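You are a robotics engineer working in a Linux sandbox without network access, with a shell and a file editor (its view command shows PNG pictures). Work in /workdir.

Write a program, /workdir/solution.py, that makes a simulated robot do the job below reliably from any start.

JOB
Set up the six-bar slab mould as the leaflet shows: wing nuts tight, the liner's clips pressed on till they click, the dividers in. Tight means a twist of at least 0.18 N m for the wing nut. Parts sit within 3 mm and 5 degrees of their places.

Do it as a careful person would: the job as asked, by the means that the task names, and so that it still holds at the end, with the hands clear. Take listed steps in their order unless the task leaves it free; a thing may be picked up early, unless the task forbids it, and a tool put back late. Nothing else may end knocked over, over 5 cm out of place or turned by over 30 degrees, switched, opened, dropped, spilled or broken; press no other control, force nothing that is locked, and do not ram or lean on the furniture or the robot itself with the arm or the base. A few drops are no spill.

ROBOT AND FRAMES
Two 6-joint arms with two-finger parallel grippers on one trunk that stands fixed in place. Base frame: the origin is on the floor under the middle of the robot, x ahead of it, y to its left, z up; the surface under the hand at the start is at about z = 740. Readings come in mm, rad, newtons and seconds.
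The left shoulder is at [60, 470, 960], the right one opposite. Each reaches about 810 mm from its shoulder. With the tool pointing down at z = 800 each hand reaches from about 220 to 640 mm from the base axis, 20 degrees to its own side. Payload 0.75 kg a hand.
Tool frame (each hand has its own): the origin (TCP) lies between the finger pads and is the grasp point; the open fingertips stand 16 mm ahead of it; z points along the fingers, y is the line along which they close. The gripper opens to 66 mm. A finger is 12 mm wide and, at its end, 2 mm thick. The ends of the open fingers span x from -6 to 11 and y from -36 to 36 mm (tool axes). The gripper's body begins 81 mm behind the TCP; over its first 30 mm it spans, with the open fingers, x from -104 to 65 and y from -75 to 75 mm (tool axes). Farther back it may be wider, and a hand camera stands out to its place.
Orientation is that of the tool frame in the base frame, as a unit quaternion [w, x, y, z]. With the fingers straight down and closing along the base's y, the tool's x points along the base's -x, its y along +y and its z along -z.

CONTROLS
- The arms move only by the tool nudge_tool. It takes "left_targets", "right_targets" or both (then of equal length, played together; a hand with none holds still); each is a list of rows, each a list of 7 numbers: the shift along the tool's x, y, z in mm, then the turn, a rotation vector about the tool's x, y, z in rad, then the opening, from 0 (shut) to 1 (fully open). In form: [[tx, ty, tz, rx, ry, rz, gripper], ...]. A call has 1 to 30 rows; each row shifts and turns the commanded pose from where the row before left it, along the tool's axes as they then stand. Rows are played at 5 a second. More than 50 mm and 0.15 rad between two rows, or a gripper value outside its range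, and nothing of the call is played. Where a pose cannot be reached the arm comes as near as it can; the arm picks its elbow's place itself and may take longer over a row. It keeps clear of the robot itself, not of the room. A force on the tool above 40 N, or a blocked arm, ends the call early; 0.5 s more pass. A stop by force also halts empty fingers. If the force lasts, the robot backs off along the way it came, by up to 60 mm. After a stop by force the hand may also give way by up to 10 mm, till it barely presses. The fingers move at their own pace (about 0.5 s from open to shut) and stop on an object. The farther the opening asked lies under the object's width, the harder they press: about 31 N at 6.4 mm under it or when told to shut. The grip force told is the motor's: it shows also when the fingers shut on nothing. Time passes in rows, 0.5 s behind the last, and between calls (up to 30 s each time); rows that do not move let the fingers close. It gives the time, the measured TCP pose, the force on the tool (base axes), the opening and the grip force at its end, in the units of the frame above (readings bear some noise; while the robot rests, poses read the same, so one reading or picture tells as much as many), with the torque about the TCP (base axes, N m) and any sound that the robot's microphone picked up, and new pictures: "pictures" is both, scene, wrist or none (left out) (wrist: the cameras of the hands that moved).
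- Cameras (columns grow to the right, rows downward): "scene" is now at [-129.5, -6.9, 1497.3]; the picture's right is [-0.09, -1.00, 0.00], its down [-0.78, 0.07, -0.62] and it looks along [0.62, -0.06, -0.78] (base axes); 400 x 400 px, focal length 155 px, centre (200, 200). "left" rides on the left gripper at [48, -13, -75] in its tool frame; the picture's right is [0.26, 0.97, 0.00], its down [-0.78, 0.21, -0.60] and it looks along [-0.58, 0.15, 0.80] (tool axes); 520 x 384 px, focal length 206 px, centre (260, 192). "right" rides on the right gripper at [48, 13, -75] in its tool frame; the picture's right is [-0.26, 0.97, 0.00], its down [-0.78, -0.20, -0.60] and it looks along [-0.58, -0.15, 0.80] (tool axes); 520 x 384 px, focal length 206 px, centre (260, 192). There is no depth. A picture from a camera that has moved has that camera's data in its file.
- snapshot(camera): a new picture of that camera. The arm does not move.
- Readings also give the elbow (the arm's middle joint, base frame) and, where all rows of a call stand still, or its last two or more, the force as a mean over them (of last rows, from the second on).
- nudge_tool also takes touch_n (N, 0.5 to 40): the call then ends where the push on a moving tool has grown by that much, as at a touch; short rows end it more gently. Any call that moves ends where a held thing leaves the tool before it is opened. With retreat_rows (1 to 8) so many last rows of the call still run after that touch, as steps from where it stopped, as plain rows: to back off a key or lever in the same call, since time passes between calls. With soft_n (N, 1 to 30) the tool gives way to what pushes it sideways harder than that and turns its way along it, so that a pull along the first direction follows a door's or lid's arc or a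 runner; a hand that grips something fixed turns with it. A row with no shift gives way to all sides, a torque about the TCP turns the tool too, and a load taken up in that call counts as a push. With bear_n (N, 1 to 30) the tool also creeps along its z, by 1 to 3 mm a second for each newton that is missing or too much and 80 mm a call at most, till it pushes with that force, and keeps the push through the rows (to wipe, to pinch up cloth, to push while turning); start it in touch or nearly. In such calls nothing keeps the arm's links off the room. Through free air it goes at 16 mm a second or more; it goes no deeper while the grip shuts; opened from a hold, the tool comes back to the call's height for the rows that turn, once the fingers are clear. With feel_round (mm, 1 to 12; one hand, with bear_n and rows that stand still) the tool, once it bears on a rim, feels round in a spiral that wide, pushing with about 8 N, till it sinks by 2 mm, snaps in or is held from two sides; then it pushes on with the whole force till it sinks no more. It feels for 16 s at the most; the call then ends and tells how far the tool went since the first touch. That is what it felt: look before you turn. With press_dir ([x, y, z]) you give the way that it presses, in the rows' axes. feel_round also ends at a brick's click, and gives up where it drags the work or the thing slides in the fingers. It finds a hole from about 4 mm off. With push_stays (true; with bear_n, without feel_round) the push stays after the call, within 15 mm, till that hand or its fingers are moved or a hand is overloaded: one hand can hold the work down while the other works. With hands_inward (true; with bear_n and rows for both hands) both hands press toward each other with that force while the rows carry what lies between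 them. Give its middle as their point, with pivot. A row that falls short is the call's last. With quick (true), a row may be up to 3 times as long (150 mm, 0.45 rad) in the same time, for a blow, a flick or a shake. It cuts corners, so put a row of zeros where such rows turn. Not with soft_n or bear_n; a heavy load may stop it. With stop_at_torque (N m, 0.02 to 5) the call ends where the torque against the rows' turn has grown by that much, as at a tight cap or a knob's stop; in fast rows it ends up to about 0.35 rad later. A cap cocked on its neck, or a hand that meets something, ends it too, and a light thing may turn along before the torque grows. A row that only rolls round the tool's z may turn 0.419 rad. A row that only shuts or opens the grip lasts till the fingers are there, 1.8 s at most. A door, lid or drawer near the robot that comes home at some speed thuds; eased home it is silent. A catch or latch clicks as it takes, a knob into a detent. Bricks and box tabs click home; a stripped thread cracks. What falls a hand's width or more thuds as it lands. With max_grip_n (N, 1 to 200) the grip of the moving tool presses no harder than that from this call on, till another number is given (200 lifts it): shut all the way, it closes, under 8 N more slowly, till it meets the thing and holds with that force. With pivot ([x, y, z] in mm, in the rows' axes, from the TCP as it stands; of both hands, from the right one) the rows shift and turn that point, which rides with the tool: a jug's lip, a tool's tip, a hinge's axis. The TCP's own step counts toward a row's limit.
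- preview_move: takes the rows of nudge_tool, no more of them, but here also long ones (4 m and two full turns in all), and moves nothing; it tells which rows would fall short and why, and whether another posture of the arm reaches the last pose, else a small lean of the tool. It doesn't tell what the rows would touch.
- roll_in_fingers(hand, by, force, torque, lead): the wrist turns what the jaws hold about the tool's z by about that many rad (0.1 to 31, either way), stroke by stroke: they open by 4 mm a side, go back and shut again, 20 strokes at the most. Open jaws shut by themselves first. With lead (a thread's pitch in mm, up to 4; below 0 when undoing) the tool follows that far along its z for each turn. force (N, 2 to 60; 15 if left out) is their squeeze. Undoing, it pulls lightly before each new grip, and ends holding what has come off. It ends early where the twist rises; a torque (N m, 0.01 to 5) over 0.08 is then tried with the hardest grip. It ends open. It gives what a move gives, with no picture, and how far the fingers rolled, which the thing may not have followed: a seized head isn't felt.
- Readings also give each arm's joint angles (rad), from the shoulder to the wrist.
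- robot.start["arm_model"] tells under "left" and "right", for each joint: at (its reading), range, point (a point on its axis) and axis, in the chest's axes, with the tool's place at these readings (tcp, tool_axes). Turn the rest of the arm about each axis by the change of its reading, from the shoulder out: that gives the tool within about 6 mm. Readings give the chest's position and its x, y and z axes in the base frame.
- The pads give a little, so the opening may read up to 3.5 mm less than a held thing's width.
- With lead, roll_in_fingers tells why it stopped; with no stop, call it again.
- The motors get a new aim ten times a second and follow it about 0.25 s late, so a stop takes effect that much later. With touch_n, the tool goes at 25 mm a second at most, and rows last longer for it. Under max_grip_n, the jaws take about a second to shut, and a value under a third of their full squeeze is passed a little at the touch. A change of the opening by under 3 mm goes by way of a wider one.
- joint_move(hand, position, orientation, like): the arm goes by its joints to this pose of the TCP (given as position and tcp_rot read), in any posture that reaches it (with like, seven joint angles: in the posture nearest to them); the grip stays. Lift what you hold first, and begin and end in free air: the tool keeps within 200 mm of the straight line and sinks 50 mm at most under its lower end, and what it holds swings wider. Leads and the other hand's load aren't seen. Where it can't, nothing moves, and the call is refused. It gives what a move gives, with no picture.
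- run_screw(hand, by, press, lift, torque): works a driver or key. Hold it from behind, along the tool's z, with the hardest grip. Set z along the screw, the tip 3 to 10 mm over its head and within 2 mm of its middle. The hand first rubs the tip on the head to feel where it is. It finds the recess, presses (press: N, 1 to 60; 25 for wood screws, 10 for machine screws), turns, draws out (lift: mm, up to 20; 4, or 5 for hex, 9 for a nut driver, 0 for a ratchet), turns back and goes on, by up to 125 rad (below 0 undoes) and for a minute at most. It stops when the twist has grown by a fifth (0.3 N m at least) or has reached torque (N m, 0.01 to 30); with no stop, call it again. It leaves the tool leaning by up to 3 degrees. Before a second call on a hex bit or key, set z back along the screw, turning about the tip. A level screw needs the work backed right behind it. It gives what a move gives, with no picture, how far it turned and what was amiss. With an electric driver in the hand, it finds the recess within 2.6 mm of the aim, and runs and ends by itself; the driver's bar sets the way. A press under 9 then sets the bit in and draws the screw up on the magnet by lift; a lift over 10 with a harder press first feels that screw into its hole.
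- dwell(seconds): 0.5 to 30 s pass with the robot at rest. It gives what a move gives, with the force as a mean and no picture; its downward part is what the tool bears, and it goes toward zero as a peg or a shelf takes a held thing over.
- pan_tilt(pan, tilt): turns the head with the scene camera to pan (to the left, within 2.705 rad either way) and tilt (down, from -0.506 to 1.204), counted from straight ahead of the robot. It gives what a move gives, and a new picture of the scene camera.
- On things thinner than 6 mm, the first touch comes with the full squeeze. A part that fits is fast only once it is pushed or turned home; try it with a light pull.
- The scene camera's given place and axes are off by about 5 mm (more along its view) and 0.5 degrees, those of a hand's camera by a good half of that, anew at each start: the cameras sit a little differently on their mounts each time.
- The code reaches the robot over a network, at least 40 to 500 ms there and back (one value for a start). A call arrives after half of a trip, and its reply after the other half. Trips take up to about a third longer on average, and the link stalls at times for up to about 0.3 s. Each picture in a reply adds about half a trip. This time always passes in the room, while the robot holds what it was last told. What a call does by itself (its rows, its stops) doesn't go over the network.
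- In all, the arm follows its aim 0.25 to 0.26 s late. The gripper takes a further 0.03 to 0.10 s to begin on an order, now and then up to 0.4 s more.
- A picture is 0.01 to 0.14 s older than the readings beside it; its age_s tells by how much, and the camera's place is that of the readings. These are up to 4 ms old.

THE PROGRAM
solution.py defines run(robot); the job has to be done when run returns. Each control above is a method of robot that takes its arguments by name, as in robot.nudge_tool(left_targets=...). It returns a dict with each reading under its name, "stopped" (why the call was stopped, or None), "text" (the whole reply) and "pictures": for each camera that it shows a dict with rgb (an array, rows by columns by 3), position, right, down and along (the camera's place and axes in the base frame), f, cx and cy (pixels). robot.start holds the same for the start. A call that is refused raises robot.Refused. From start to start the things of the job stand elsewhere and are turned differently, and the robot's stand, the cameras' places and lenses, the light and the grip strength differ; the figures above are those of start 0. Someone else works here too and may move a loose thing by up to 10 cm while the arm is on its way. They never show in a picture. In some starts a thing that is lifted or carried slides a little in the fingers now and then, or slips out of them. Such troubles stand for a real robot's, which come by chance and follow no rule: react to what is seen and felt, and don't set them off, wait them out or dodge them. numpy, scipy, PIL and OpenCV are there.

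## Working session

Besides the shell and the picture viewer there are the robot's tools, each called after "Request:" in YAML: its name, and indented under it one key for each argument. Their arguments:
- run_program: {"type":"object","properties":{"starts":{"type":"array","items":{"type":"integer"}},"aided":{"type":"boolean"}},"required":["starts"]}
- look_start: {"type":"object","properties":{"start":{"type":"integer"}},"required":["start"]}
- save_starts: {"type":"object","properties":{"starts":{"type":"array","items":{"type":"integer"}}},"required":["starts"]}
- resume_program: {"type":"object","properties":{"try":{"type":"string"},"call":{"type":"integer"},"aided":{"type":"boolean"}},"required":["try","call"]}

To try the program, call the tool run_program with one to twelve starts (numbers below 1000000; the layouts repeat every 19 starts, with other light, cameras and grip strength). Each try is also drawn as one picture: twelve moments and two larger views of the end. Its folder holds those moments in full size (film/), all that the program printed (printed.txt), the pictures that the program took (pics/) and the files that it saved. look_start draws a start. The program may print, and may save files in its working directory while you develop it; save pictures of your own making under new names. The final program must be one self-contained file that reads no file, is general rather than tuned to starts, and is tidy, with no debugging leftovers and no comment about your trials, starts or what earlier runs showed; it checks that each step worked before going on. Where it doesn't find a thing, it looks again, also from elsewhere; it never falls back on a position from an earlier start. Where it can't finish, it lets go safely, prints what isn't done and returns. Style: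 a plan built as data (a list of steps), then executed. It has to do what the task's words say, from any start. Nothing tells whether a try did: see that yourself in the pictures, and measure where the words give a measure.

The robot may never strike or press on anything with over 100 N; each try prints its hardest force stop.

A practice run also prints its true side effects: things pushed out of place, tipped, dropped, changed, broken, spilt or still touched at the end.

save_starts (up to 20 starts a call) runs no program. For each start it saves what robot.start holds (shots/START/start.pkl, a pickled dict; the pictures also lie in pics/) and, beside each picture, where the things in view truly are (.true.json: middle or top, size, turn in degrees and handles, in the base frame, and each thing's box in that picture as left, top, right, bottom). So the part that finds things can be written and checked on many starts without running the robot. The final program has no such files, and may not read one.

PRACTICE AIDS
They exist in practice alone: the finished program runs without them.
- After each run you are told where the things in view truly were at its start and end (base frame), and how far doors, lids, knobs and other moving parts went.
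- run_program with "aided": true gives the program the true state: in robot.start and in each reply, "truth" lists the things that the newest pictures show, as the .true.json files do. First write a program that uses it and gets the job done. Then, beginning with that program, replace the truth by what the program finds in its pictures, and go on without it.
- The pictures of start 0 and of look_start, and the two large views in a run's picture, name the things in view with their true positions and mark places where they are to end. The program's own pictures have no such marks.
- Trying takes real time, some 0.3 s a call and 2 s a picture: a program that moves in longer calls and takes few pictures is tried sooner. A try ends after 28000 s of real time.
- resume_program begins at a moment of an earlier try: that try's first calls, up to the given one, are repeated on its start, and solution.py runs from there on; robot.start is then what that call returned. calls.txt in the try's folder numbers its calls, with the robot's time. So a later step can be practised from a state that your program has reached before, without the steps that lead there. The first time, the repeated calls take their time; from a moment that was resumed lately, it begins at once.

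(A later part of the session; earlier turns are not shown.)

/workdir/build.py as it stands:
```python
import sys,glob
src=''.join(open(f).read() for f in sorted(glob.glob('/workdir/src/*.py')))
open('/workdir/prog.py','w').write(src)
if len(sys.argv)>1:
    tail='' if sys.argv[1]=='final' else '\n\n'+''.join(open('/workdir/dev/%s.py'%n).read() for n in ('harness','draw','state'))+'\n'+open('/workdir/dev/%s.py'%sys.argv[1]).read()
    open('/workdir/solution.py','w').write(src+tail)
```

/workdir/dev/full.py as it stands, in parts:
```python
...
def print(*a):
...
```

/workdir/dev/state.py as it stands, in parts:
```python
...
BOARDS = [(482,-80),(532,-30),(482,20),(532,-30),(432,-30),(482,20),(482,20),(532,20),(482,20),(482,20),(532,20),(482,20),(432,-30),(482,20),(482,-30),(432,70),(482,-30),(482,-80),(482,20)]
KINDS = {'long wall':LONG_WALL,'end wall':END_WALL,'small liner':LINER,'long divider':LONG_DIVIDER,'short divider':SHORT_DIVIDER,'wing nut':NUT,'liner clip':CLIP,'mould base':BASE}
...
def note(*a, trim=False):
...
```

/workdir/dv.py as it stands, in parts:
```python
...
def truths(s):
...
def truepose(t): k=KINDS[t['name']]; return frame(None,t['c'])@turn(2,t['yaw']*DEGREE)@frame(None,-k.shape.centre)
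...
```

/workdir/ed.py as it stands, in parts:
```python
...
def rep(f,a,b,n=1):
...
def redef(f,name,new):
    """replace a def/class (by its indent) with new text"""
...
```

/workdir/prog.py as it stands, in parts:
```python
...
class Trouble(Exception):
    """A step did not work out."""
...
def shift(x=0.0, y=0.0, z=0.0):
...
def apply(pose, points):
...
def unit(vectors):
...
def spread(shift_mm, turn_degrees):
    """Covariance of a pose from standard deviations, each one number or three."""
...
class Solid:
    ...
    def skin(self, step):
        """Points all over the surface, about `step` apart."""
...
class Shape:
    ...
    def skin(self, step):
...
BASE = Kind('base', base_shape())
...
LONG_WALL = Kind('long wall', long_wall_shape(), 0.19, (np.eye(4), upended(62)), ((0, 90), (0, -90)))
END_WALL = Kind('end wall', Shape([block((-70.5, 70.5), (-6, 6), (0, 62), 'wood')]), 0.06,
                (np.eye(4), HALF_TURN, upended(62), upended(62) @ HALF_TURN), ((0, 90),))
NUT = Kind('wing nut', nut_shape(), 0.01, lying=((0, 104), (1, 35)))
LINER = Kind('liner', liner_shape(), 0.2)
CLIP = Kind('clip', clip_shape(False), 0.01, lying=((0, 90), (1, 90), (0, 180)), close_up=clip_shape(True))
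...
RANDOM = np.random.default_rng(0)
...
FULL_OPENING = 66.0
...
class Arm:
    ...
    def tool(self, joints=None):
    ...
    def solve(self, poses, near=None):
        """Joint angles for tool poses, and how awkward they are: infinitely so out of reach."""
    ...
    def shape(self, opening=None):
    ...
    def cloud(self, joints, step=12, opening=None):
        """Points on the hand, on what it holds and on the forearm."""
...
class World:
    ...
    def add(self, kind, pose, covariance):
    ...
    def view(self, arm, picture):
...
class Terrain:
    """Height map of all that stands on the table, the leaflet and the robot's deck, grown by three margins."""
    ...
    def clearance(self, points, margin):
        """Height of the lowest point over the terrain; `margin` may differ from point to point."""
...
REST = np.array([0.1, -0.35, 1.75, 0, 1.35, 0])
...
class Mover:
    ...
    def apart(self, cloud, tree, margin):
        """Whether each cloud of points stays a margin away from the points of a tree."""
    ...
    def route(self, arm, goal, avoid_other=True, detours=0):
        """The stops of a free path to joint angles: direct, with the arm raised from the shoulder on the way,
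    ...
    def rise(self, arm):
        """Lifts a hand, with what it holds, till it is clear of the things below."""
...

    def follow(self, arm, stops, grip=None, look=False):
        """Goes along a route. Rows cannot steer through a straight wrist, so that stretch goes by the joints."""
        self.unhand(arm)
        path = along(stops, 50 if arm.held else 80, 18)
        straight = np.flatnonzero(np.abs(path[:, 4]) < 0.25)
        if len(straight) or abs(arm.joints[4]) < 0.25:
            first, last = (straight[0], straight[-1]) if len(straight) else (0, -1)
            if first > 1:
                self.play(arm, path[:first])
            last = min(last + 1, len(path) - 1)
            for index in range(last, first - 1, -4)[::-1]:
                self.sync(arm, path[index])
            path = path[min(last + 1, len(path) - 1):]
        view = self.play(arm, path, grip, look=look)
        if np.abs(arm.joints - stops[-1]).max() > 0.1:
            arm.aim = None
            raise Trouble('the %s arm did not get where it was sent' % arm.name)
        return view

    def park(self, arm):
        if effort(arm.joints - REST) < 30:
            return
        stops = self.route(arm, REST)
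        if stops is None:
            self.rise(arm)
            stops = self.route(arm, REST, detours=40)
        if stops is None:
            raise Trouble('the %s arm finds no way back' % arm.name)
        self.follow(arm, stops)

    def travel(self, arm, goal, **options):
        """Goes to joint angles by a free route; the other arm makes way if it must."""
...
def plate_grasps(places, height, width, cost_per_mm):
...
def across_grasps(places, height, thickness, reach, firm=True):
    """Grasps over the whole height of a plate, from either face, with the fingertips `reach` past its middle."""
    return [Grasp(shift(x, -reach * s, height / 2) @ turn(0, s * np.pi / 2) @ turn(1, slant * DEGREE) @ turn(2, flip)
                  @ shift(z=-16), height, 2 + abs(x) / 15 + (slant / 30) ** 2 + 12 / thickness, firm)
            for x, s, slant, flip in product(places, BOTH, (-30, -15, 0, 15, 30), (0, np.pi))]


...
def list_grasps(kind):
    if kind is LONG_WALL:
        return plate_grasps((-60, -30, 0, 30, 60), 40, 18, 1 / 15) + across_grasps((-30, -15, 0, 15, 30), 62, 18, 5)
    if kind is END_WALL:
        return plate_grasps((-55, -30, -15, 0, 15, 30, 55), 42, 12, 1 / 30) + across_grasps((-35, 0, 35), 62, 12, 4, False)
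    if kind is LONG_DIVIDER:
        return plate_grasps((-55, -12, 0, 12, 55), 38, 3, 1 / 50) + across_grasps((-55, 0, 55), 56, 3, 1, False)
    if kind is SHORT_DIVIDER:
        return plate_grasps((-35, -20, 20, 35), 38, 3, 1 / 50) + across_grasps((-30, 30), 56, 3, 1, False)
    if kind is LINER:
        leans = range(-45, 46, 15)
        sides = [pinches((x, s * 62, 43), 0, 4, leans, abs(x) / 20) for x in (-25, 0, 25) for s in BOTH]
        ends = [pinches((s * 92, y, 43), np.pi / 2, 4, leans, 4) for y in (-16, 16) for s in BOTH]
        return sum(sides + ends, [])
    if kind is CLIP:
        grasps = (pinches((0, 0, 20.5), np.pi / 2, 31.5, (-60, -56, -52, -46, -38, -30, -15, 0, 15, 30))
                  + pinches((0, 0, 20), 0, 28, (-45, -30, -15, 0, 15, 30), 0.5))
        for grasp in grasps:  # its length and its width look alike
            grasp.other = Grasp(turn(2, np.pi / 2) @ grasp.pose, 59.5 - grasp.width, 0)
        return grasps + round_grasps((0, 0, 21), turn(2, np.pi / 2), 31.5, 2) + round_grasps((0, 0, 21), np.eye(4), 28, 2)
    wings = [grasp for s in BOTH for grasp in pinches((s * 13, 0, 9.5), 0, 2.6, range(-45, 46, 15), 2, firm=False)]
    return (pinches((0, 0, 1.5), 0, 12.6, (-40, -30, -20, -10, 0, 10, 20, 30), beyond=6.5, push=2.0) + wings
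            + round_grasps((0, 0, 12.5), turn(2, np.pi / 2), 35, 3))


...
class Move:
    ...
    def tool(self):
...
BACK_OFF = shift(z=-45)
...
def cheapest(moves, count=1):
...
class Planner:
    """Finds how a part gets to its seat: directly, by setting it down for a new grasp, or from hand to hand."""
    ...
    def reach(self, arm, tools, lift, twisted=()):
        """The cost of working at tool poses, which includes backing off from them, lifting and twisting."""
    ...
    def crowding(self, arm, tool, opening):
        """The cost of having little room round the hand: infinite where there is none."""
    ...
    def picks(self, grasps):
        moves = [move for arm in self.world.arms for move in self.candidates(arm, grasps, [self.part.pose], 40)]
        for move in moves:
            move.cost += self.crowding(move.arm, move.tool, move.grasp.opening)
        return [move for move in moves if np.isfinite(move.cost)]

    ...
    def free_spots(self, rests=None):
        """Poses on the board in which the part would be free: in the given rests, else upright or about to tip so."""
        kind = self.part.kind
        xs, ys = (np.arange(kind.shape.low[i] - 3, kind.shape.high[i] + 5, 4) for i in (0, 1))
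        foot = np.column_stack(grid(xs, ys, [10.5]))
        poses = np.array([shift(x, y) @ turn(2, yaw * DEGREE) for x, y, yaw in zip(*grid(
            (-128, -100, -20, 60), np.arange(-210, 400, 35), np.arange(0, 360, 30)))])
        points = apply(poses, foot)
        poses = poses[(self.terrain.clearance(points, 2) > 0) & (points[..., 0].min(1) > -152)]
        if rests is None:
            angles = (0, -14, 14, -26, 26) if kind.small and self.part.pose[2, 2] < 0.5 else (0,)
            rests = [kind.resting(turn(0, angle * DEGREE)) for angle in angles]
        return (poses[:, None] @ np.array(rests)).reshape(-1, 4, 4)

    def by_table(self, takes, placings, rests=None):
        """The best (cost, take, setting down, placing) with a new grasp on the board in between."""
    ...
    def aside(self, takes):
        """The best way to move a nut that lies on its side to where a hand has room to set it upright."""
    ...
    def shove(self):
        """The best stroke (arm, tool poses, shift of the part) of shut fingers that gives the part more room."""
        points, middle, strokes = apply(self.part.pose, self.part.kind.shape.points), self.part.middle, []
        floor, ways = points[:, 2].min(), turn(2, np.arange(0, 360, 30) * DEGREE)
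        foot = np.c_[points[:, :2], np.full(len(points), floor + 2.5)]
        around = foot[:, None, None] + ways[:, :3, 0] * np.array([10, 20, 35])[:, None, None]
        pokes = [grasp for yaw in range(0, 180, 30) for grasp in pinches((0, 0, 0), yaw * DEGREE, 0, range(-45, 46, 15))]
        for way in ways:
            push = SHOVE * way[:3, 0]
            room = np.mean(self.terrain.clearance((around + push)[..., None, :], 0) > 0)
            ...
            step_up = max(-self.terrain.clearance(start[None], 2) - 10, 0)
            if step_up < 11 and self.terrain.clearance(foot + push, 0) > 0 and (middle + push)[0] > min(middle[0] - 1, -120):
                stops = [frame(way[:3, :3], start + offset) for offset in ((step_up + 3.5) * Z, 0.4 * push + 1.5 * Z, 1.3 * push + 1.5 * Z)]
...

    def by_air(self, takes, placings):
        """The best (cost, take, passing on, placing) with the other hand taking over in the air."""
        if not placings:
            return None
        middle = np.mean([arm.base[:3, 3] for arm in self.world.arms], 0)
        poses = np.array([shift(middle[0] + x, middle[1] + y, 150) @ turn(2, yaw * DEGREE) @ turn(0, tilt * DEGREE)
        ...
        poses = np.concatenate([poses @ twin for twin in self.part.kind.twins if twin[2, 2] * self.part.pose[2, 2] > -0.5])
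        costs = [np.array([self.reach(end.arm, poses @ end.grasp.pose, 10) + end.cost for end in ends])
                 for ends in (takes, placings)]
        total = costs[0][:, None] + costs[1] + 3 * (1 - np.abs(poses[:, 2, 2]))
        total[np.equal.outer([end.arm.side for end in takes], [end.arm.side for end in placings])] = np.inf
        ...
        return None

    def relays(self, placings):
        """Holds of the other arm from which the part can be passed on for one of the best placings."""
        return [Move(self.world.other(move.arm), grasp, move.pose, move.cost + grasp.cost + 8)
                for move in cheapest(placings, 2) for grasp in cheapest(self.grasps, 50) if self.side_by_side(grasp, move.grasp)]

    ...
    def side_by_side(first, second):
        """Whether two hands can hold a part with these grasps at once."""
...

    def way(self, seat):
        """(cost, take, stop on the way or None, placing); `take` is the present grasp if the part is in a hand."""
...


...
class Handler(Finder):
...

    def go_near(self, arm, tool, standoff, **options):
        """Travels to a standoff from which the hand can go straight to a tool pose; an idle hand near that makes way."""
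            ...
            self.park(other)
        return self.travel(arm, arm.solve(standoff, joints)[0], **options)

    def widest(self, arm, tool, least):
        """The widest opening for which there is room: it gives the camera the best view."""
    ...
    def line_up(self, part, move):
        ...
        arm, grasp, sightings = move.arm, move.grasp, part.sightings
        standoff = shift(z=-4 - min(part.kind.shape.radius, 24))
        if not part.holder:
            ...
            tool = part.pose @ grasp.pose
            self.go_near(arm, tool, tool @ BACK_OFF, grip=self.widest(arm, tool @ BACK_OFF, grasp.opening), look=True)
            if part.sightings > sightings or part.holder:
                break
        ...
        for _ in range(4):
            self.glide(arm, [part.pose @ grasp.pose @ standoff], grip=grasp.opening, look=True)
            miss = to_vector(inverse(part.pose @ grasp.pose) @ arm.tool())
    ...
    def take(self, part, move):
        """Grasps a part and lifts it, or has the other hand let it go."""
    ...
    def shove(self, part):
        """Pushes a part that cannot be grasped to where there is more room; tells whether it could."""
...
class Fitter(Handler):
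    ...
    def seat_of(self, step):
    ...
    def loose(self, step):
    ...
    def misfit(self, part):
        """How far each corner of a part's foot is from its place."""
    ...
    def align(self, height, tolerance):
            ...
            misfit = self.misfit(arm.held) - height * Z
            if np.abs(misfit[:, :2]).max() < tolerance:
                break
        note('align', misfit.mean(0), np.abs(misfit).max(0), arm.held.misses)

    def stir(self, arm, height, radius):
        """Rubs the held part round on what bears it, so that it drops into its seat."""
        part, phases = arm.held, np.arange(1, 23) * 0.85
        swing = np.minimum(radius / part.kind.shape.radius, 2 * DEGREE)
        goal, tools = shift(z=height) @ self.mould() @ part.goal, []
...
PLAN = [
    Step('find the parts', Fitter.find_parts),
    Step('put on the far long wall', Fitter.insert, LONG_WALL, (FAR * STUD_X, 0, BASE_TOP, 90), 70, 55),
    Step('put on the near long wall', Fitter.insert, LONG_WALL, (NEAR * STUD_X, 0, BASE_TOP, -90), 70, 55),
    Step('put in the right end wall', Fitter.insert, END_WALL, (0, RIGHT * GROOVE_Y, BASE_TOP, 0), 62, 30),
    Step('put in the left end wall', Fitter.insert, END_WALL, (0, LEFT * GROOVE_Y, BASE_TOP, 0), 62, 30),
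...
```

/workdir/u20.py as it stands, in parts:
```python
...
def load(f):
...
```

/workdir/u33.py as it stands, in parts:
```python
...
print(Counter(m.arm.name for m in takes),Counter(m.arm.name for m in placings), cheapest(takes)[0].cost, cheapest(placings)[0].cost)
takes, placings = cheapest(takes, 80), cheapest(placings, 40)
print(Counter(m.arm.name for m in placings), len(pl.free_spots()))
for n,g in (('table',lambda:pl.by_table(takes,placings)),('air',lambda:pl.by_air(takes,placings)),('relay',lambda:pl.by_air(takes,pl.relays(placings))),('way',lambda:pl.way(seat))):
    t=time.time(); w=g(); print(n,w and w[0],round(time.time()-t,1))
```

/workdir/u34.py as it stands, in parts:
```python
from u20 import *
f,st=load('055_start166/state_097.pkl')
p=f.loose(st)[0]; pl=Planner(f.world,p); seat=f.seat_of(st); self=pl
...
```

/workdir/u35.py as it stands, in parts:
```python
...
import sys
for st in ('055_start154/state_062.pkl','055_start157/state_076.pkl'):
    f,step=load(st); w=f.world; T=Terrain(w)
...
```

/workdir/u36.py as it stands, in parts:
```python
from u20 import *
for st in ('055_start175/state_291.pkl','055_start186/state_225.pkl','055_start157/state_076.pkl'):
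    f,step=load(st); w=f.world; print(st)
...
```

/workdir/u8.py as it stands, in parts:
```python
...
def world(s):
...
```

```bash
cd /workdir && export OMP_NUM_THREADS=1 && cat > p10.py <<'E'
from ed import *
rep('h_', "plate_grasps((-60, -30, 0, 30, 60), 40, 18, 1 / 15)", "plate_grasps((-45, -25, 0, 25, 45), 40, 18, 1 / 15)")
rep('h_', "(-128, -100, -20, 60)", "(-128, -100, -70, -20, 20, 60)")
rep('h_', """            takes, placings = cheapest(takes, 80), cheapest(placings, 40)
            if part.kind in (END_WALL, LINER, NUT, CLIP):
                ways.append(self.by_table(takes, placings))
            if part.kind is NUT and part.pose[2, 2] < 0.5 and not any(ways):
                ways.append(self.aside(takes))
            if part.kind not in (NUT, CLIP):
                ways.append(self.by_air(takes, placings))
                if not any(ways):
                    ways.append(self.by_air(takes, self.relays(placings)))
        return min(filter(None, ways), key=lambda way: way[0], default=None)
""", """            placings = list({(move.arm.side, move.grasp): move for move in cheapest(placings, None)[::-1]}.values())
            ways += self.regrasps(cheapest(takes, 80), cheapest(placings, 40))
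            ways = ways or self.regrasps(cheapest(takes, 120), placings) or self.last_resorts(cheapest(takes, 80), placings)
        return min(ways, key=lambda way: way[0], default=None)
""")
rep('h_', """    def way(self, seat):""", """    def regrasps(self, takes, placings):
        \"\"\"The best ways with one new grasp in between.\"\"\"
        ways = [self.part.kind in (END_WALL, LINER, NUT, CLIP) and self.by_table(takes, placings),
                not self.part.kind.small and self.by_air(takes, placings)]
        return list(filter(None, ways))

    def last_resorts(self, takes, placings):
        \"\"\"Ways that only get the part into a better position, from which a new way has to be found.\"\"\"
        if self.part.kind.small:
            ways = [self.part.kind is NUT and self.part.pose[2, 2] < 0.5 and self.aside(takes)]
        else:
            ways = [self.by_air(takes, self.relays(placings)), self.part.kind is LONG_WALL and self.by_table(takes, placings)]
        return list(filter(None, ways))

    def way(self, seat):""")
rep('h_', """        if not placings:
            return None
        middle =""", """        if all(take.arm is placing.arm for take, placing in product(takes, placings)):
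            return None
        middle =""")
rep('h_', "costs = [np.array([self.reach(end.arm, poses @ end.grasp.pose, 10) + end.cost for end in ends])", "costs = [np.float32([self.reach(end.arm, poses @ end.grasp.pose, 10) + end.cost for end in ends])")
rep('h_', "total = costs[0][:, None] + costs[1] + 3 * (1 - np.abs(poses[:, 2, 2]))", "total = costs[0][:, None] + (costs[1] + np.float32(3 - 3 * np.abs(poses[:, 2, 2])))")
rep('h_', "for move in cheapest(placings, 2) for grasp in cheapest(self.grasps, 50) if self.side_by_side(grasp, move.grasp)]",
 "for move in cheapest(placings, 3) for grasp in cheapest(self.grasps, 70) if self.side_by_side(grasp, move.grasp)]")
# flat plates: the tips bear on the table
rep('h_', "height, 2 + abs(x) / 15 + (slant / 30) ** 2 + 12 / thickness, firm)", "height, 2 + abs(x) / 15 + (slant / 30) ** 2 + 12 / thickness, firm, 4.0 * (thickness < 6))")
rep('h_', "move.cost += self.crowding(move.arm, move.tool, move.grasp.opening)\n        return [move", "move.cost += self.crowding(move.arm, shift(z=move.grasp.push / 2) @ move.tool, move.grasp.opening)\n        return [move")
rep('h_', "if step_up < 11 and", "if step_up < (11 if self.part.kind.small else 17) and")
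# a hand that is too close to the other arm
rep('f_', """    def follow(self, arm, stops, grip=None, look=False):""", """    def edge_away(self, arm):
        \"\"\"Shifts a hand that is close to the other arm, or to what that holds, away from it.\"\"\"
        other = self.world.other(arm)
        tree, ways = cKDTree(other.cloud(other.joints)), unit(RANDOM.standard_normal((60, 3)))
        if not self.apart(arm.cloud(arm.joints), tree, 25):
            tools = np.array([[shift(*length * way) for length in (10, 25, 45, 65)] for way in ways]) @ arm.tool()
            paths, costs = arm.solve(tools, arm.joints)
            clouds = arm.cloud(paths)
            free = np.isfinite(costs) & (np.abs(paths - arm.joints).max(-1) < 0.5) & (Terrain(self.world).clearance(clouds, 1) > 0)
            room = np.sqrt(tree.query(clouds)[0].min(-1)).sum(-1) * free.all(-1)
            if room.max() > 0:
                self.play(arm, paths[room.argmax()])

    def follow(self, arm, stops, grip=None, look=False):""")
rep('f_', """            self.rise(arm)
            stops = self.route(arm, REST, detours=40)""", """            self.rise(arm)
            self.edge_away(arm)
            stops = self.route(arm, REST, detours=40)""")
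# standoff from a part that is askew
rep('i_', """            self.go_near(arm, tool, tool @ BACK_OFF, grip=self.widest(arm, tool @ BACK_OFF, grasp.opening), look=True)
""", """            self.go_near(arm, tool, *self.standoff(arm, tool, grasp.opening), look=True)
""")
rep('i_', "def go_near(self, arm, tool, standoff, **options):", "def go_near(self, arm, tool, standoff, grip=None, look=False):")
rep('i_', "return self.travel(arm, arm.solve(standoff, joints)[0], **options)", "return self.travel(arm, arm.solve(standoff, joints)[0], grip=grip, look=look)")
redef('i_', 'widest', '''    def standoff(self, arm, tool, opening):
        """A free pose behind a tool pose, and the widest opening that has room there: it gives the camera the best view."""
        terrain, poses = Terrain(self.world), [tool @ BACK_OFF @ shift(z=-more) for more in (0, 20, 45)]
        pose = next((pose for pose in poses if terrain.clearance(apply(pose, arm.shape(opening).skin(5)), 1) > 0), poses[0])
        return pose, FULL_OPENING if terrain.clearance(apply(pose, arm.shape(FULL_OPENING).skin(5)), 2) > 0 else opening
''')
rep('i_', "standoff = shift(z=-4 - min(part.kind.shape.radius, 24))", "before = shift(z=-4 - min(part.kind.shape.radius, 24))")
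rep('i_', "[part.pose @ grasp.pose @ standoff]", "[part.pose @ grasp.pose @ before]")
# a part that keeps turning in the fingers
rep('i_', """            if np.abs(misfit[:, :2]).max() < tolerance:
                break
        note('align', misfit.mean(0), np.abs(misfit).max(0), arm.held.misses)
""", """            if np.abs(misfit[:, :2]).max() < tolerance:
                break
        note('align', misfit.mean(0), np.abs(misfit).max(0), arm.held.misses)
        if np.abs(misfit).max() > 12:
            self.shunned.append(arm.grasp)
            arm.grasp = None
            raise Trouble('the %s does not hold still in the fingers' % arm.held.kind.name)
""")
E
python3 p10.py && python3 build.py && grep -n "widest" src/*.py; cat > u37.py <<'E'
from u20 import *
def show(w): return w and (round(float(w[0]),1), w[1].arm.name, w[1].grasp.pose[:3,3].round().tolist(), w[2] and (w[2].arm.name, w[2].pose[:3,3].round().tolist()), w[3].arm.name, w[3].grasp.pose[:3,3].round().tolist(), float(w[3].early))
for st in ('055_start166/state_097.pkl','055_start162/state_033.pkl','055_start154/state_028.pkl','055_start186/state_225.pkl','055_start175/state_291.pkl'):
    f,step=load(st); w=f.world; print(st)
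    for p in [a.held for a in w.arms if a.held] or f.loose(step):
        t=time.time(); way=Planner(w,p).way(f.seat_of(step)); print(' ',p.middle.round(),show(way),round(time.time()-t,1), not way and (Planner(w,p).shove() or [0,0,None])[2])
f,step=load('055_start154/state_062.pkl'); a=f.world.arms[0]
def play(arm,path,**k): arm.joints=path[-1]; print('moved')
f.play=play; f.edge_away(a); print(bool(f.route(a,REST)))
E
python3 u37.py; cat dv.py | head -30; grep -l "add_truth" u*.py z*.py y*.py x*.py t*.py | tr '\n' ' '
```

```text
src/i_skills.py:47:        """A free pose behind a tool pose, and the widest opening that has room there: it gives the camera the best view."""
055_start166/state_097.pkl
  [ 70. 311.  30.] (6.5, 'left', [0.0, -0.0, 58.0], ('left', [-70.0, 175.0, 0.0]), 'right', [23.0, -0.0, 58.0], 0.0) 3.4 False
  [ 70. 371.  30.] (6.5, 'left', [-0.0, 0.0, 58.0], ('left', [-70.0, 175.0, 0.0]), 'right', [-23.0, 0.0, 58.0], 0.0) 1.8 False
055_start162/state_033.pkl
  [  2. 194.  69.] (25.2, 'left', [-32.0, 0.0, 57.0], ('right', [-174.0, 81.0, 150.0]), 'right', [53.0, 0.0, 56.0], 0.0) 2.1 False
055_start154/state_028.pkl
  [ 57. 481.  22.] (12.4, 'left', [56.0, -0.0, 55.0], None, 'left', [56.0, -0.0, 55.0], 10.0) 1.0 False
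  [ -1. 195.  31.] (15.7, 'left', [-29.0, 0.0, 57.0], ('right', [-121.0, -118.0, 150.0]), 'right', [4.0, 10.0, 31.0], 55.0) 1.1 False
055_start186/state_225.pkl
  [ 44. -23.  53.] (14.6, 'left', [0.0, 15.0, 28.0], ('right', [-72.0, -68.0, 150.0]), 'right', [-63.0, 0.0, 54.0], 0.0) 1.8 False
055_start175/state_291.pkl
  [  62. -173.    6.] None 0.4 [ -0. -30.   0.]
moved
True
"""dev helpers for offline work"""
from prog import *
import os, prog, pickle, time, glob, sys
from mont import mont
np.set_printoptions(precision=2, suppress=True, linewidth=220)
BOARDS=[(482,-80),(532,-30),(482,20),(532,-30),(432,-30),(482,20),(482,20),(532,20),(482,20),(482,20),(532,20),(482,20),(432,-30),(482,20),(482,-30),(432,70),(482,-30),(482,-80),(482,20)]
exec(open('/workdir/dev/draw.py').read())
KINDS={'long wall':LONG_WALL,'end wall':END_WALL,'small liner':LINER,'long divider':LONG_DIVIDER,'short divider':SHORT_DIVIDER,'wing nut':NUT,'liner clip':CLIP}
def surveylog(s): return pickle.load(open(glob.glob(f'/workdir/runs/01[56]_start{s}/log.pkl')[0],'rb'))
def truths(s):
    try: return pickle.load(open('/workdir/truth.pkl','rb'))[s]
    except Exception: pass
    start,log,_=surveylog(s); T={}
    for r in [start]+[r for _,_,r in log]:
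        for t in r.get('truth') or []:
            T[(t['name'],*np.round(np.array(t['centre'])/6))]=t
    out=[]
    for t in T.values():
        t=dict(t); t['c']=np.array(t['centre'])-[*BOARDS[s],749]
        if not any(o['name']==t['name'] and norm(o['c']-t['c'])<5 for o in out): out.append(t)
    return out
def truepose(t): k=KINDS[t['name']]; return frame(None,t['c'])@turn(2,t['yaw']*DEGREE)@frame(None,-k.shape.centre)
def replay(s,each=None):
    start,log,aims=surveylog(s)
    w=World(start,find_board(start['pictures']['scene'])); w.add(BASE, shift(BASE_X), spread((0.7, 0.7, 0.05), (0.02, 0.02, 0.3))); V=[]
    if each: each(w)
    for name,kw,r in log:
        w.read(r)
        for a in w.arms:
            if a.name in (r.get('pictures') or {}):
```

```bash
cd /workdir && export OMP_NUM_THREADS=1 && cat > u38.py <<'E'
from u20 import *
def show(w): return w and '%.0f %s%+.0f%s>%s%+.0f e%.0f' % (w[0], w[1].arm.name[0], apply(w[1].grasp.pose,(0,0,16))[0], '' if not w[2] else ' tab' if w[2].arm is w[1].arm else ' air', w[3].arm.name[0], apply(w[3].grasp.pose,(0,0,16))[0], w[3].early)+('X' if w[3].grasp.width>60 else '')
for L in map(int,sys.argv[1:]):
    f,_=load('054_start152/state_028.pkl'); w=f.world
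    w.parts=[p for p in w.parts if p.kind is BASE]
    for a in w.arms: a.base=shift(BOARDS[0][0]-BOARDS[L][0],BOARDS[0][1]-BOARDS[L][1])@a.base
    for t in truths(L):
        k=KINDS.get(t['name'])
        if k: w.add(k,truepose(t),spread(1,1))
    out=[]
    for st in PLAN[1:5]:
        ways=[(Planner(w,p).way(f.seat_of(st)),p) for p in f.loose(st)]
        way,p=min(ways,key=lambda x:x[0][0] if x[0] else 1e3)
        out.append(str(show(way))); p.place=way[3].pose if way else f.seat_of(st).goals[0]; p.seated=True
    print(L,BOARDS[L],' | '.join(out),flush=True)
E
(python3 u38.py 0 2 4 6 8 10 12 14 16 18 > v/a.txt &) ; python3 u38.py 1 3 5 7 9 11 13 15 17; sleep 8; cat v/a.txt
```

```text
1 (532, -30) 16 l-25 air>r+0 e55X | 3 l+0>l+0 e0 | 5 l+0 tab>r+0 e0 | 1 l+0>l+0 e0
3 (532, -30) 16 l-25 air>r+0 e55X | 15 l+25 air>r+0 e40X | 5 l+0 tab>r+0 e0 | 1 l+0>l+0 e0
5 (482, 20) 16 l-25 air>r+0 e55X | 0 l+0>l+0 e0 | 4 l+0 tab>r+0 e0 | 0 l+0>l+0 e0
7 (532, 20) 26 l+0 air>r+45 e0 | 2 l+0>l+0 e0 | 5 l+0 tab>r+0 e0 | 1 l+0>l+0 e0
9 (482, 20) 16 l-25 air>r+0 e55X | 0 l+0>l+0 e0 | 5 l+0 tab>r+0 e0 | 0 l+0>l+0 e0
11 (482, 20) 16 l-25 air>r+0 e55X | 0 l+0>l+0 e0 | 4 l+0 tab>r+0 e0 | 0 l+0>l+0 e0
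13 (482, 20) 16 l-25 air>r+0 e55X | 0 l+0>l+0 e0 | 5 l+0 tab>r+0 e0 | 0 l+0>l+0 e0
15 (432, 70) 2 l+0>l+0 e5 | 0 l+0>l+0 e0 | 3 l+0>l+0 e0 | 0 l+0>l+0 e0
17 (482, -80) 11 l+0 air>r-45 e0 | 3 l+0>l+0 e0 | 4 l+0 tab>r+0 e0 | 2 l+0>l+0 e0
0 (482, -80) 12 l+0 air>r-45 e0 | 3 l+0>l+0 e0 | 4 l+0 tab>r+0 e0 | 2 l+0>l+0 e0
2 (482, 20) 14 l+45>l+45 e10 | 0 l+0>l+0 e0 | 4 l+0 tab>r+0 e0 | 0 l+0>l+0 e0
4 (432, -30) 10 l+0 air>r-45 e0 | 0 l+0>l+0 e0 | 4 l+0 tab>r+0 e0 | 0 l+0>l+0 e0
6 (482, 20) 16 l-25 air>r+0 e55X | 0 l+0>l+0 e0 | 4 l+0 tab>r+0 e0 | 0 l+0>l+0 e0
8 (482, 20) 16 l-25 air>r+0 e55X | 0 l+0>l+0 e0 | 4 l+0 tab>r+0 e0 | 0 l+0>l+0 e0
10 (532, 20) 26 l+0 air>r+45 e0 | 2 l+0>l+0 e0 | 5 l+0 tab>r+0 e0 | 1 l+0>l+0 e0
12 (432, -30) 11 l+0 air>r-45 e0 | 0 l+0>l+0 e0 | 4 l+0 tab>r+0 e0 | 0 l+0>l+0 e0
14 (482, -30) 13 l+0 air>r-45 e0 | 1 l+0>l+0 e0 | 5 l+0 tab>r-15 e0 | 1 l+0>l+0 e0
```

```bash
cd /workdir && for d in runs/05[0245]_*; do s=${d##*start}; echo "L$((s%19)) $(basename $d) $(awk '/STEP put on the far long/{f=1} /STEP put on the near long/{exit} f&&/took|approach|TROUBLE/' $d/log.txt | sed 's/^ *\[[0-9]* [0-9]*s\] //; s/took long wall \[[^]]*\]//; s/True//; s/\[[^]]*\]//' | cut -c1-60 | tr '\n' '|') n=$(awk '/STEP put on the far long/{f=1} /STEP put on the near long/{exit} f&&/align/' $d/log.txt | wc -l)"; done | sort -V | cut -c1-230; cat v/a.txt | tail -2
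```

```text
L0 050_start38  left w 18 17.5  lean 0.3 | right w 18 17.5  lean 46.2 |approach right early 0.0 lean 44.8 cost 0.3| n=1
L0 052_start57  left w 18 17.4  lean 0.2 | right w 18 17.4  lean 45.4 |approach right early 0.0 lean 45.1 cost 0.3| n=1
L0 054_start152  left w 18 17.7  lean 0.4 | right w 18 17.7  lean 45.9 |approach right early 0.0 lean 45.1 cost 0.3| n=1
L1 050_start39  left w 18 17.5  lean 0.2 | right w 62 61.5  lean 60.9 |approach right early 55.0 lean 89.7 cost 4.2| n=1
L1 052_start58  left w 18 17.6  lean 0.4 | right w 62 61.4  lean 61.8 |approach right early 55.0 lean 90.1 cost 4.2| n=1
L1 054_start153  left w 18 17.5  lean 0.1 | right w 62 61.4  lean 61.3 |approach right early 55.0 lean 89.8 cost 4.2| n=1
L2 055_start154  left w 18 17.6  lean 45.2 |approach left early 0.0 lean 45.0 cost 1.1|   !! 51 nudge_tool left hand out of reach, approached as fa|TROUBLE put on the far long wall: the left arm cannot reach | right w 62 61.8  lea
L3 050_start41  left w 18 17.6  lean 0.1 | right w 62 61.6  lean 61.3 |approach right early 55.0 lean 90.0 cost 4.4| n=1
L3 052_start60  left w 18 17.5  lean 0.4 | right w 62 61.4  lean 61.3 |approach right early 55.0 lean 90.0 cost 4.4| n=1
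L4 050_start42  left w 18 17.6  lean 29.4 |approach left early 0.0 lean 29.8 cost 1.4| n=1
L4 054_start156  left w 18 17.6  lean 14.7 | right w 18 17.6  lean 29.7 |approach right early 0.0 lean 30.0 cost 0.1| n=1
L4 055_start175  left w 18 17.4  lean 14.7 | right w 18 17.4  lean 30.5 |approach right early 0.0 lean 30.3 cost 0.1| n=1
L5 055_start157  left w 18 17.8  lean 0.6 | right w 62 61.7  lean 61.2 |approach right early 55.0 lean 90.0 cost 4.4| n=1
L7 050_start45  left w 18 17.5  lean 14.9 | right w 18 17.5  lean 29.6 | left w 62 61.6  lean 61.6 |approach left early 55.0 lean 90.2 cost 4.3| n=1
L7 052_start64  left w 18 17.5  lean 14.7 | right w 18 17.5  lean 30.2 | left w 62 61.4  lean 61.2 |approach left early 55.0 lean 90.2 cost 4.3| n=1
L7 054_start159  left w 18 17.5  lean 14.7 | right w 18 17.5  lean 29.9 | left w 62 61.4  lean 61.9 |approach left early 55.0 lean 89.9 cost 4.3| n=1
L9 052_start66  left w 18 17.6  lean 0.4 | right w 62 61.5  lean 61.5 |approach right early 55.0 lean 89.9 cost 4.2| n=1
L10 050_start48  left w 18 17.6  lean 14.7 | right w 18 17.6  lean 30.1 | left w 62 61.6  lean 61.8 |approach left early 55.0 lean 90.2 cost 4.7| n=1
L10 052_start67  left w 18 17.6  lean 14.9 | right w 18 17.6  lean 30.3 | left w 62 61.6  lean 61.6 |approach left early 55.0 lean 90.2 cost 4.6| n=1
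L10 055_start162  left w 18 17.6  lean 14.8 |TROUBLE put on the far long wall: no long wall can be brough|TROUBLE put on the far long wall: no long wall can be brough| right w 18 17.6  lean 30.0 | left w 62 61.4  lean 61.5 |approa
L14 055_start166  left w 18 17.5  lean 0.1 | right w 18 17.5  lean 45.3 |approach right early 0.0 lean 45.1 cost 1.0| n=3
L15 054_start167  left w 18 17.5  lean 30.1 |approach left early 0.0 lean 29.9 cost 0.2| n=1
L15 055_start186  left w 18 17.4  lean 30.1 |approach left early 0.0 lean 29.8 cost 0.2| n=1
L17 054_start169  left w 18 17.4  lean 0.1 | right w 18 17.4  lean 44.8 |approach right early 0.0 lean 45.0 cost 0.4| n=2
16 (482, -30) 13 l+0 air>r-45 e0 | 1 l+0>l+0 e0 | 4 l+0 tab>r+0 e0 | 1 l+0>l+0 e0
18 (482, 20) 16 l-25 air>r+0 e55X | 0 l+0>l+0 e0 | 5 l-15 tab>r+0 e0 | 0 l+0>l+0 e0
```

```bash
cd /workdir && ls && wc -l src/*.py && cat skip.txt && cat build.py && cat dev/full.py
```

```text
__pycache__
build.py
cams.pkl
cols.npy
dev
dimfit.py
dimfit2.py
dims.pkl
dims.py
dv.py
e1.py
e2.py
e3.py
e30.py
e31.py
e32.py
e4.py
e5.py
e6.py
ed.py
fb.py
fb2.py
fit.py
geo.py
kin.py
lg.sh
mkviews.py
mont.py
o1.txt
o2.txt
ov.py
p1.py
p10.py
p2.py
p3.py
p4.py
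p5.py
p6.py
p7.py
p8.py
p9.py
pics
prog.py
runs
shots
skip.txt
sm.sh
solution.py
src
src_036
src_041
src_042
src_043
src_050
src_050b
src_051
src_054
start0
states
t1.py
t10.py
t11.py
t12.py
t13.py
t2.pkl
t2.py
t20.py
t21.py
t22.py
t3.py
t4.py
t5.py
t6.py
t7.py
t8.py
t9.py
tn.py
tn2.py
truth.pkl
u1.py
u10.py
u11.py
u12.py
u13.py
u14.py
u15.py
u16.py
u2.py
u20.py
u21.py
u22.py
u23.py
u24.py
u3.py
u30.py
u31.py
u32.py
u33.py
u34.py
u35.py
u36.py
u37.py
u38.py
u4.py
u5.py
u6.py
u7.py
u8.py
u9.py
v
vs
vv.py
w1.py
w2.py
w2.sh
w3.py
w4.py
w5.py
x1.py
x2.py
x3.py
x4.py
x5.py
y1.py
y2.py
z1.py
z10.py
z2.py
z3.py
z4.py
z5.py
z6.py
z7.py
z8.py
z9.py
    98 src/a_geometry.py
   214 src/b_shapes.py
   233 src/c_vision.py
   130 src/d_arm.py
   242 src/e_world.py
   247 src/f_moves.py
   340 src/g_find.py
   392 src/h_plan.py
   648 src/i_skills.py
    56 src/j_job.py
  2600 total
{None:{'cap':1000,'give':4},
175:{'cap':1000,'give':4,'skip':(6,7,8,9,10,11,12,15,16,17,20,21),'drop':{5:(15,124,100),14:(40,20,110),18:0.3}},
154:{'cap':1000,'give':4,'skip':(6,7,8,9,10,11,12,14,15,16,17,21),'drop':{5:(30,40,100),19:0.5}},
186:{'cap':1000,'give':4,'skip':(5,6,7,8,9,10,11,12,15,16,17,20,21),'drop':{4:0.3,14:0.7,18:0.7}},
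166:{'cap':1000,'give':4,'skip':(5,6,7,8,9,10,11,12,14,15,16,17,21),'drop':{13:0.6,20:0.85}},
162:{'cap':1000,'give':4,'skip':(5,6,7,8,9,10,12,14,15,16,17,20,21),'drop':{11:0.6,19:0.25}},
157:{'cap':1000,'give':4,'skip':(5,6,7,8,9,10,11,12,14,15,16,20,21),'drop':{2:0.5,17:0.8,18:0.5}},
}
import sys,glob
src=''.join(open(f).read() for f in sorted(glob.glob('/workdir/src/*.py')))
open('/workdir/prog.py','w').write(src)
if len(sys.argv)>1:
    tail='' if sys.argv[1]=='final' else '\n\n'+''.join(open('/workdir/dev/%s.py'%n).read() for n in ('harness','draw','state'))+'\n'+open('/workdir/dev/%s.py'%sys.argv[1]).read()
    open('/workdir/solution.py','w').write(src+tail)
_run = run
def print(*a):
    say('TROUBLE' if ': ' in a[0] and not a[0].startswith('Not') else 'END', *a)
    if not ': ' in a[0] or a[0].startswith('Not'): sys.stdout.write('%s t=%.0f troubles=%d\n' % (a[0][:150], ROBOT.time, TR[0]))
    else: TR[0] += 1
TR = [0]
class Cut(BaseException): pass
CONF = eval(open('/workdir/skip.txt').read())
def run(robot):
    global ROBOT
    ROBOT = robot = Rec(robot); spy(); conf = CONF.get(startno(), CONF.get(None, {})); drops = dict(conf.get('drop', {})); now = [None]
    def wrap(f, i):
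        def g(fitter, step):
            now[0] = i
            say('STEP', step.name, '[%d %.0fs cpu %.0f mem %d]' % (robot.calls, robot.time, time.process_time(), __import__('resource').getrusage(0).ru_maxrss // 1000))
            with open('state_%03d.pkl' % robot.calls, 'wb') as o: P(o).dump((fitter.world, robot.calls, step.name, {}))
            TRIED[step] += 1
            if robot.time > conf.get('cap', 1900): raise Cut
            if TRIED[step] > conf.get('give', 4) or step in DEAD:
                if step.name.startswith('start'): DEAD.append(PLAN[PLAN.index(step) + 1])
                say('GIVEN UP', step.name); sys.stdout.write('gave up %s\n' % step.name)
                if not step.name.startswith(conf.get('pass', ('tighten', 'press'))): raise Cut
                fitter.stand_back(); return None
            try: return f(fitter, step)
            except ValueError: say(traceback.format_exc()); raise
        return g
    fo = Mover.follow
    def follow(s, arm, stops, **k):
        if arm.held and drops.get(now[0]) is not None and effort(stops[-1] - stops[0]) > 100:
            path = along(stops, 50, 18); share = drops.pop(now[0])
            if np.ndim(share):
                t = frame(None, np.array(share[:3]) - arm.held.middle) @ arm.tool(); t = shift(*share[:3]) @ turn(0, share[3] * DEGREE) @ shift(*-np.array(share[:3])) @ arm.tool(stops[-1]) if 0 else frame(None, np.array(share[:3]) - apply(arm.tool(stops[-1]) @ arm.held.place, arm.held.kind.shape.centre)) @ arm.tool(stops[-1])
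                fo(s, arm, stops); s.glide(arm, [t])
            else: s.play(arm, path[:int(len(path) * share) + 1])
            say('DROP', arm.held.kind.name, arm.held.middle); s.play(arm, [None], grip=min(arm.opening + 8, 66), rest=1); s.play(arm, [None], grip=0, rest=2)
        return fo(s, arm, stops, **k)
    Mover.follow = follow
    for i, step in enumerate(PLAN): step.action = wrap(step.action, i)
    PLAN[:] = [s for i, s in enumerate(PLAN) if i not in conf.get('skip', ())]
    try: _run(robot)
    except Cut: sys.stdout.write('cut t=%.0f\n' % robot.time)
    except Exception: say(traceback.format_exc()); sys.stdout.write('crashed\n')
TRIED, DEAD = Counter(), []
```

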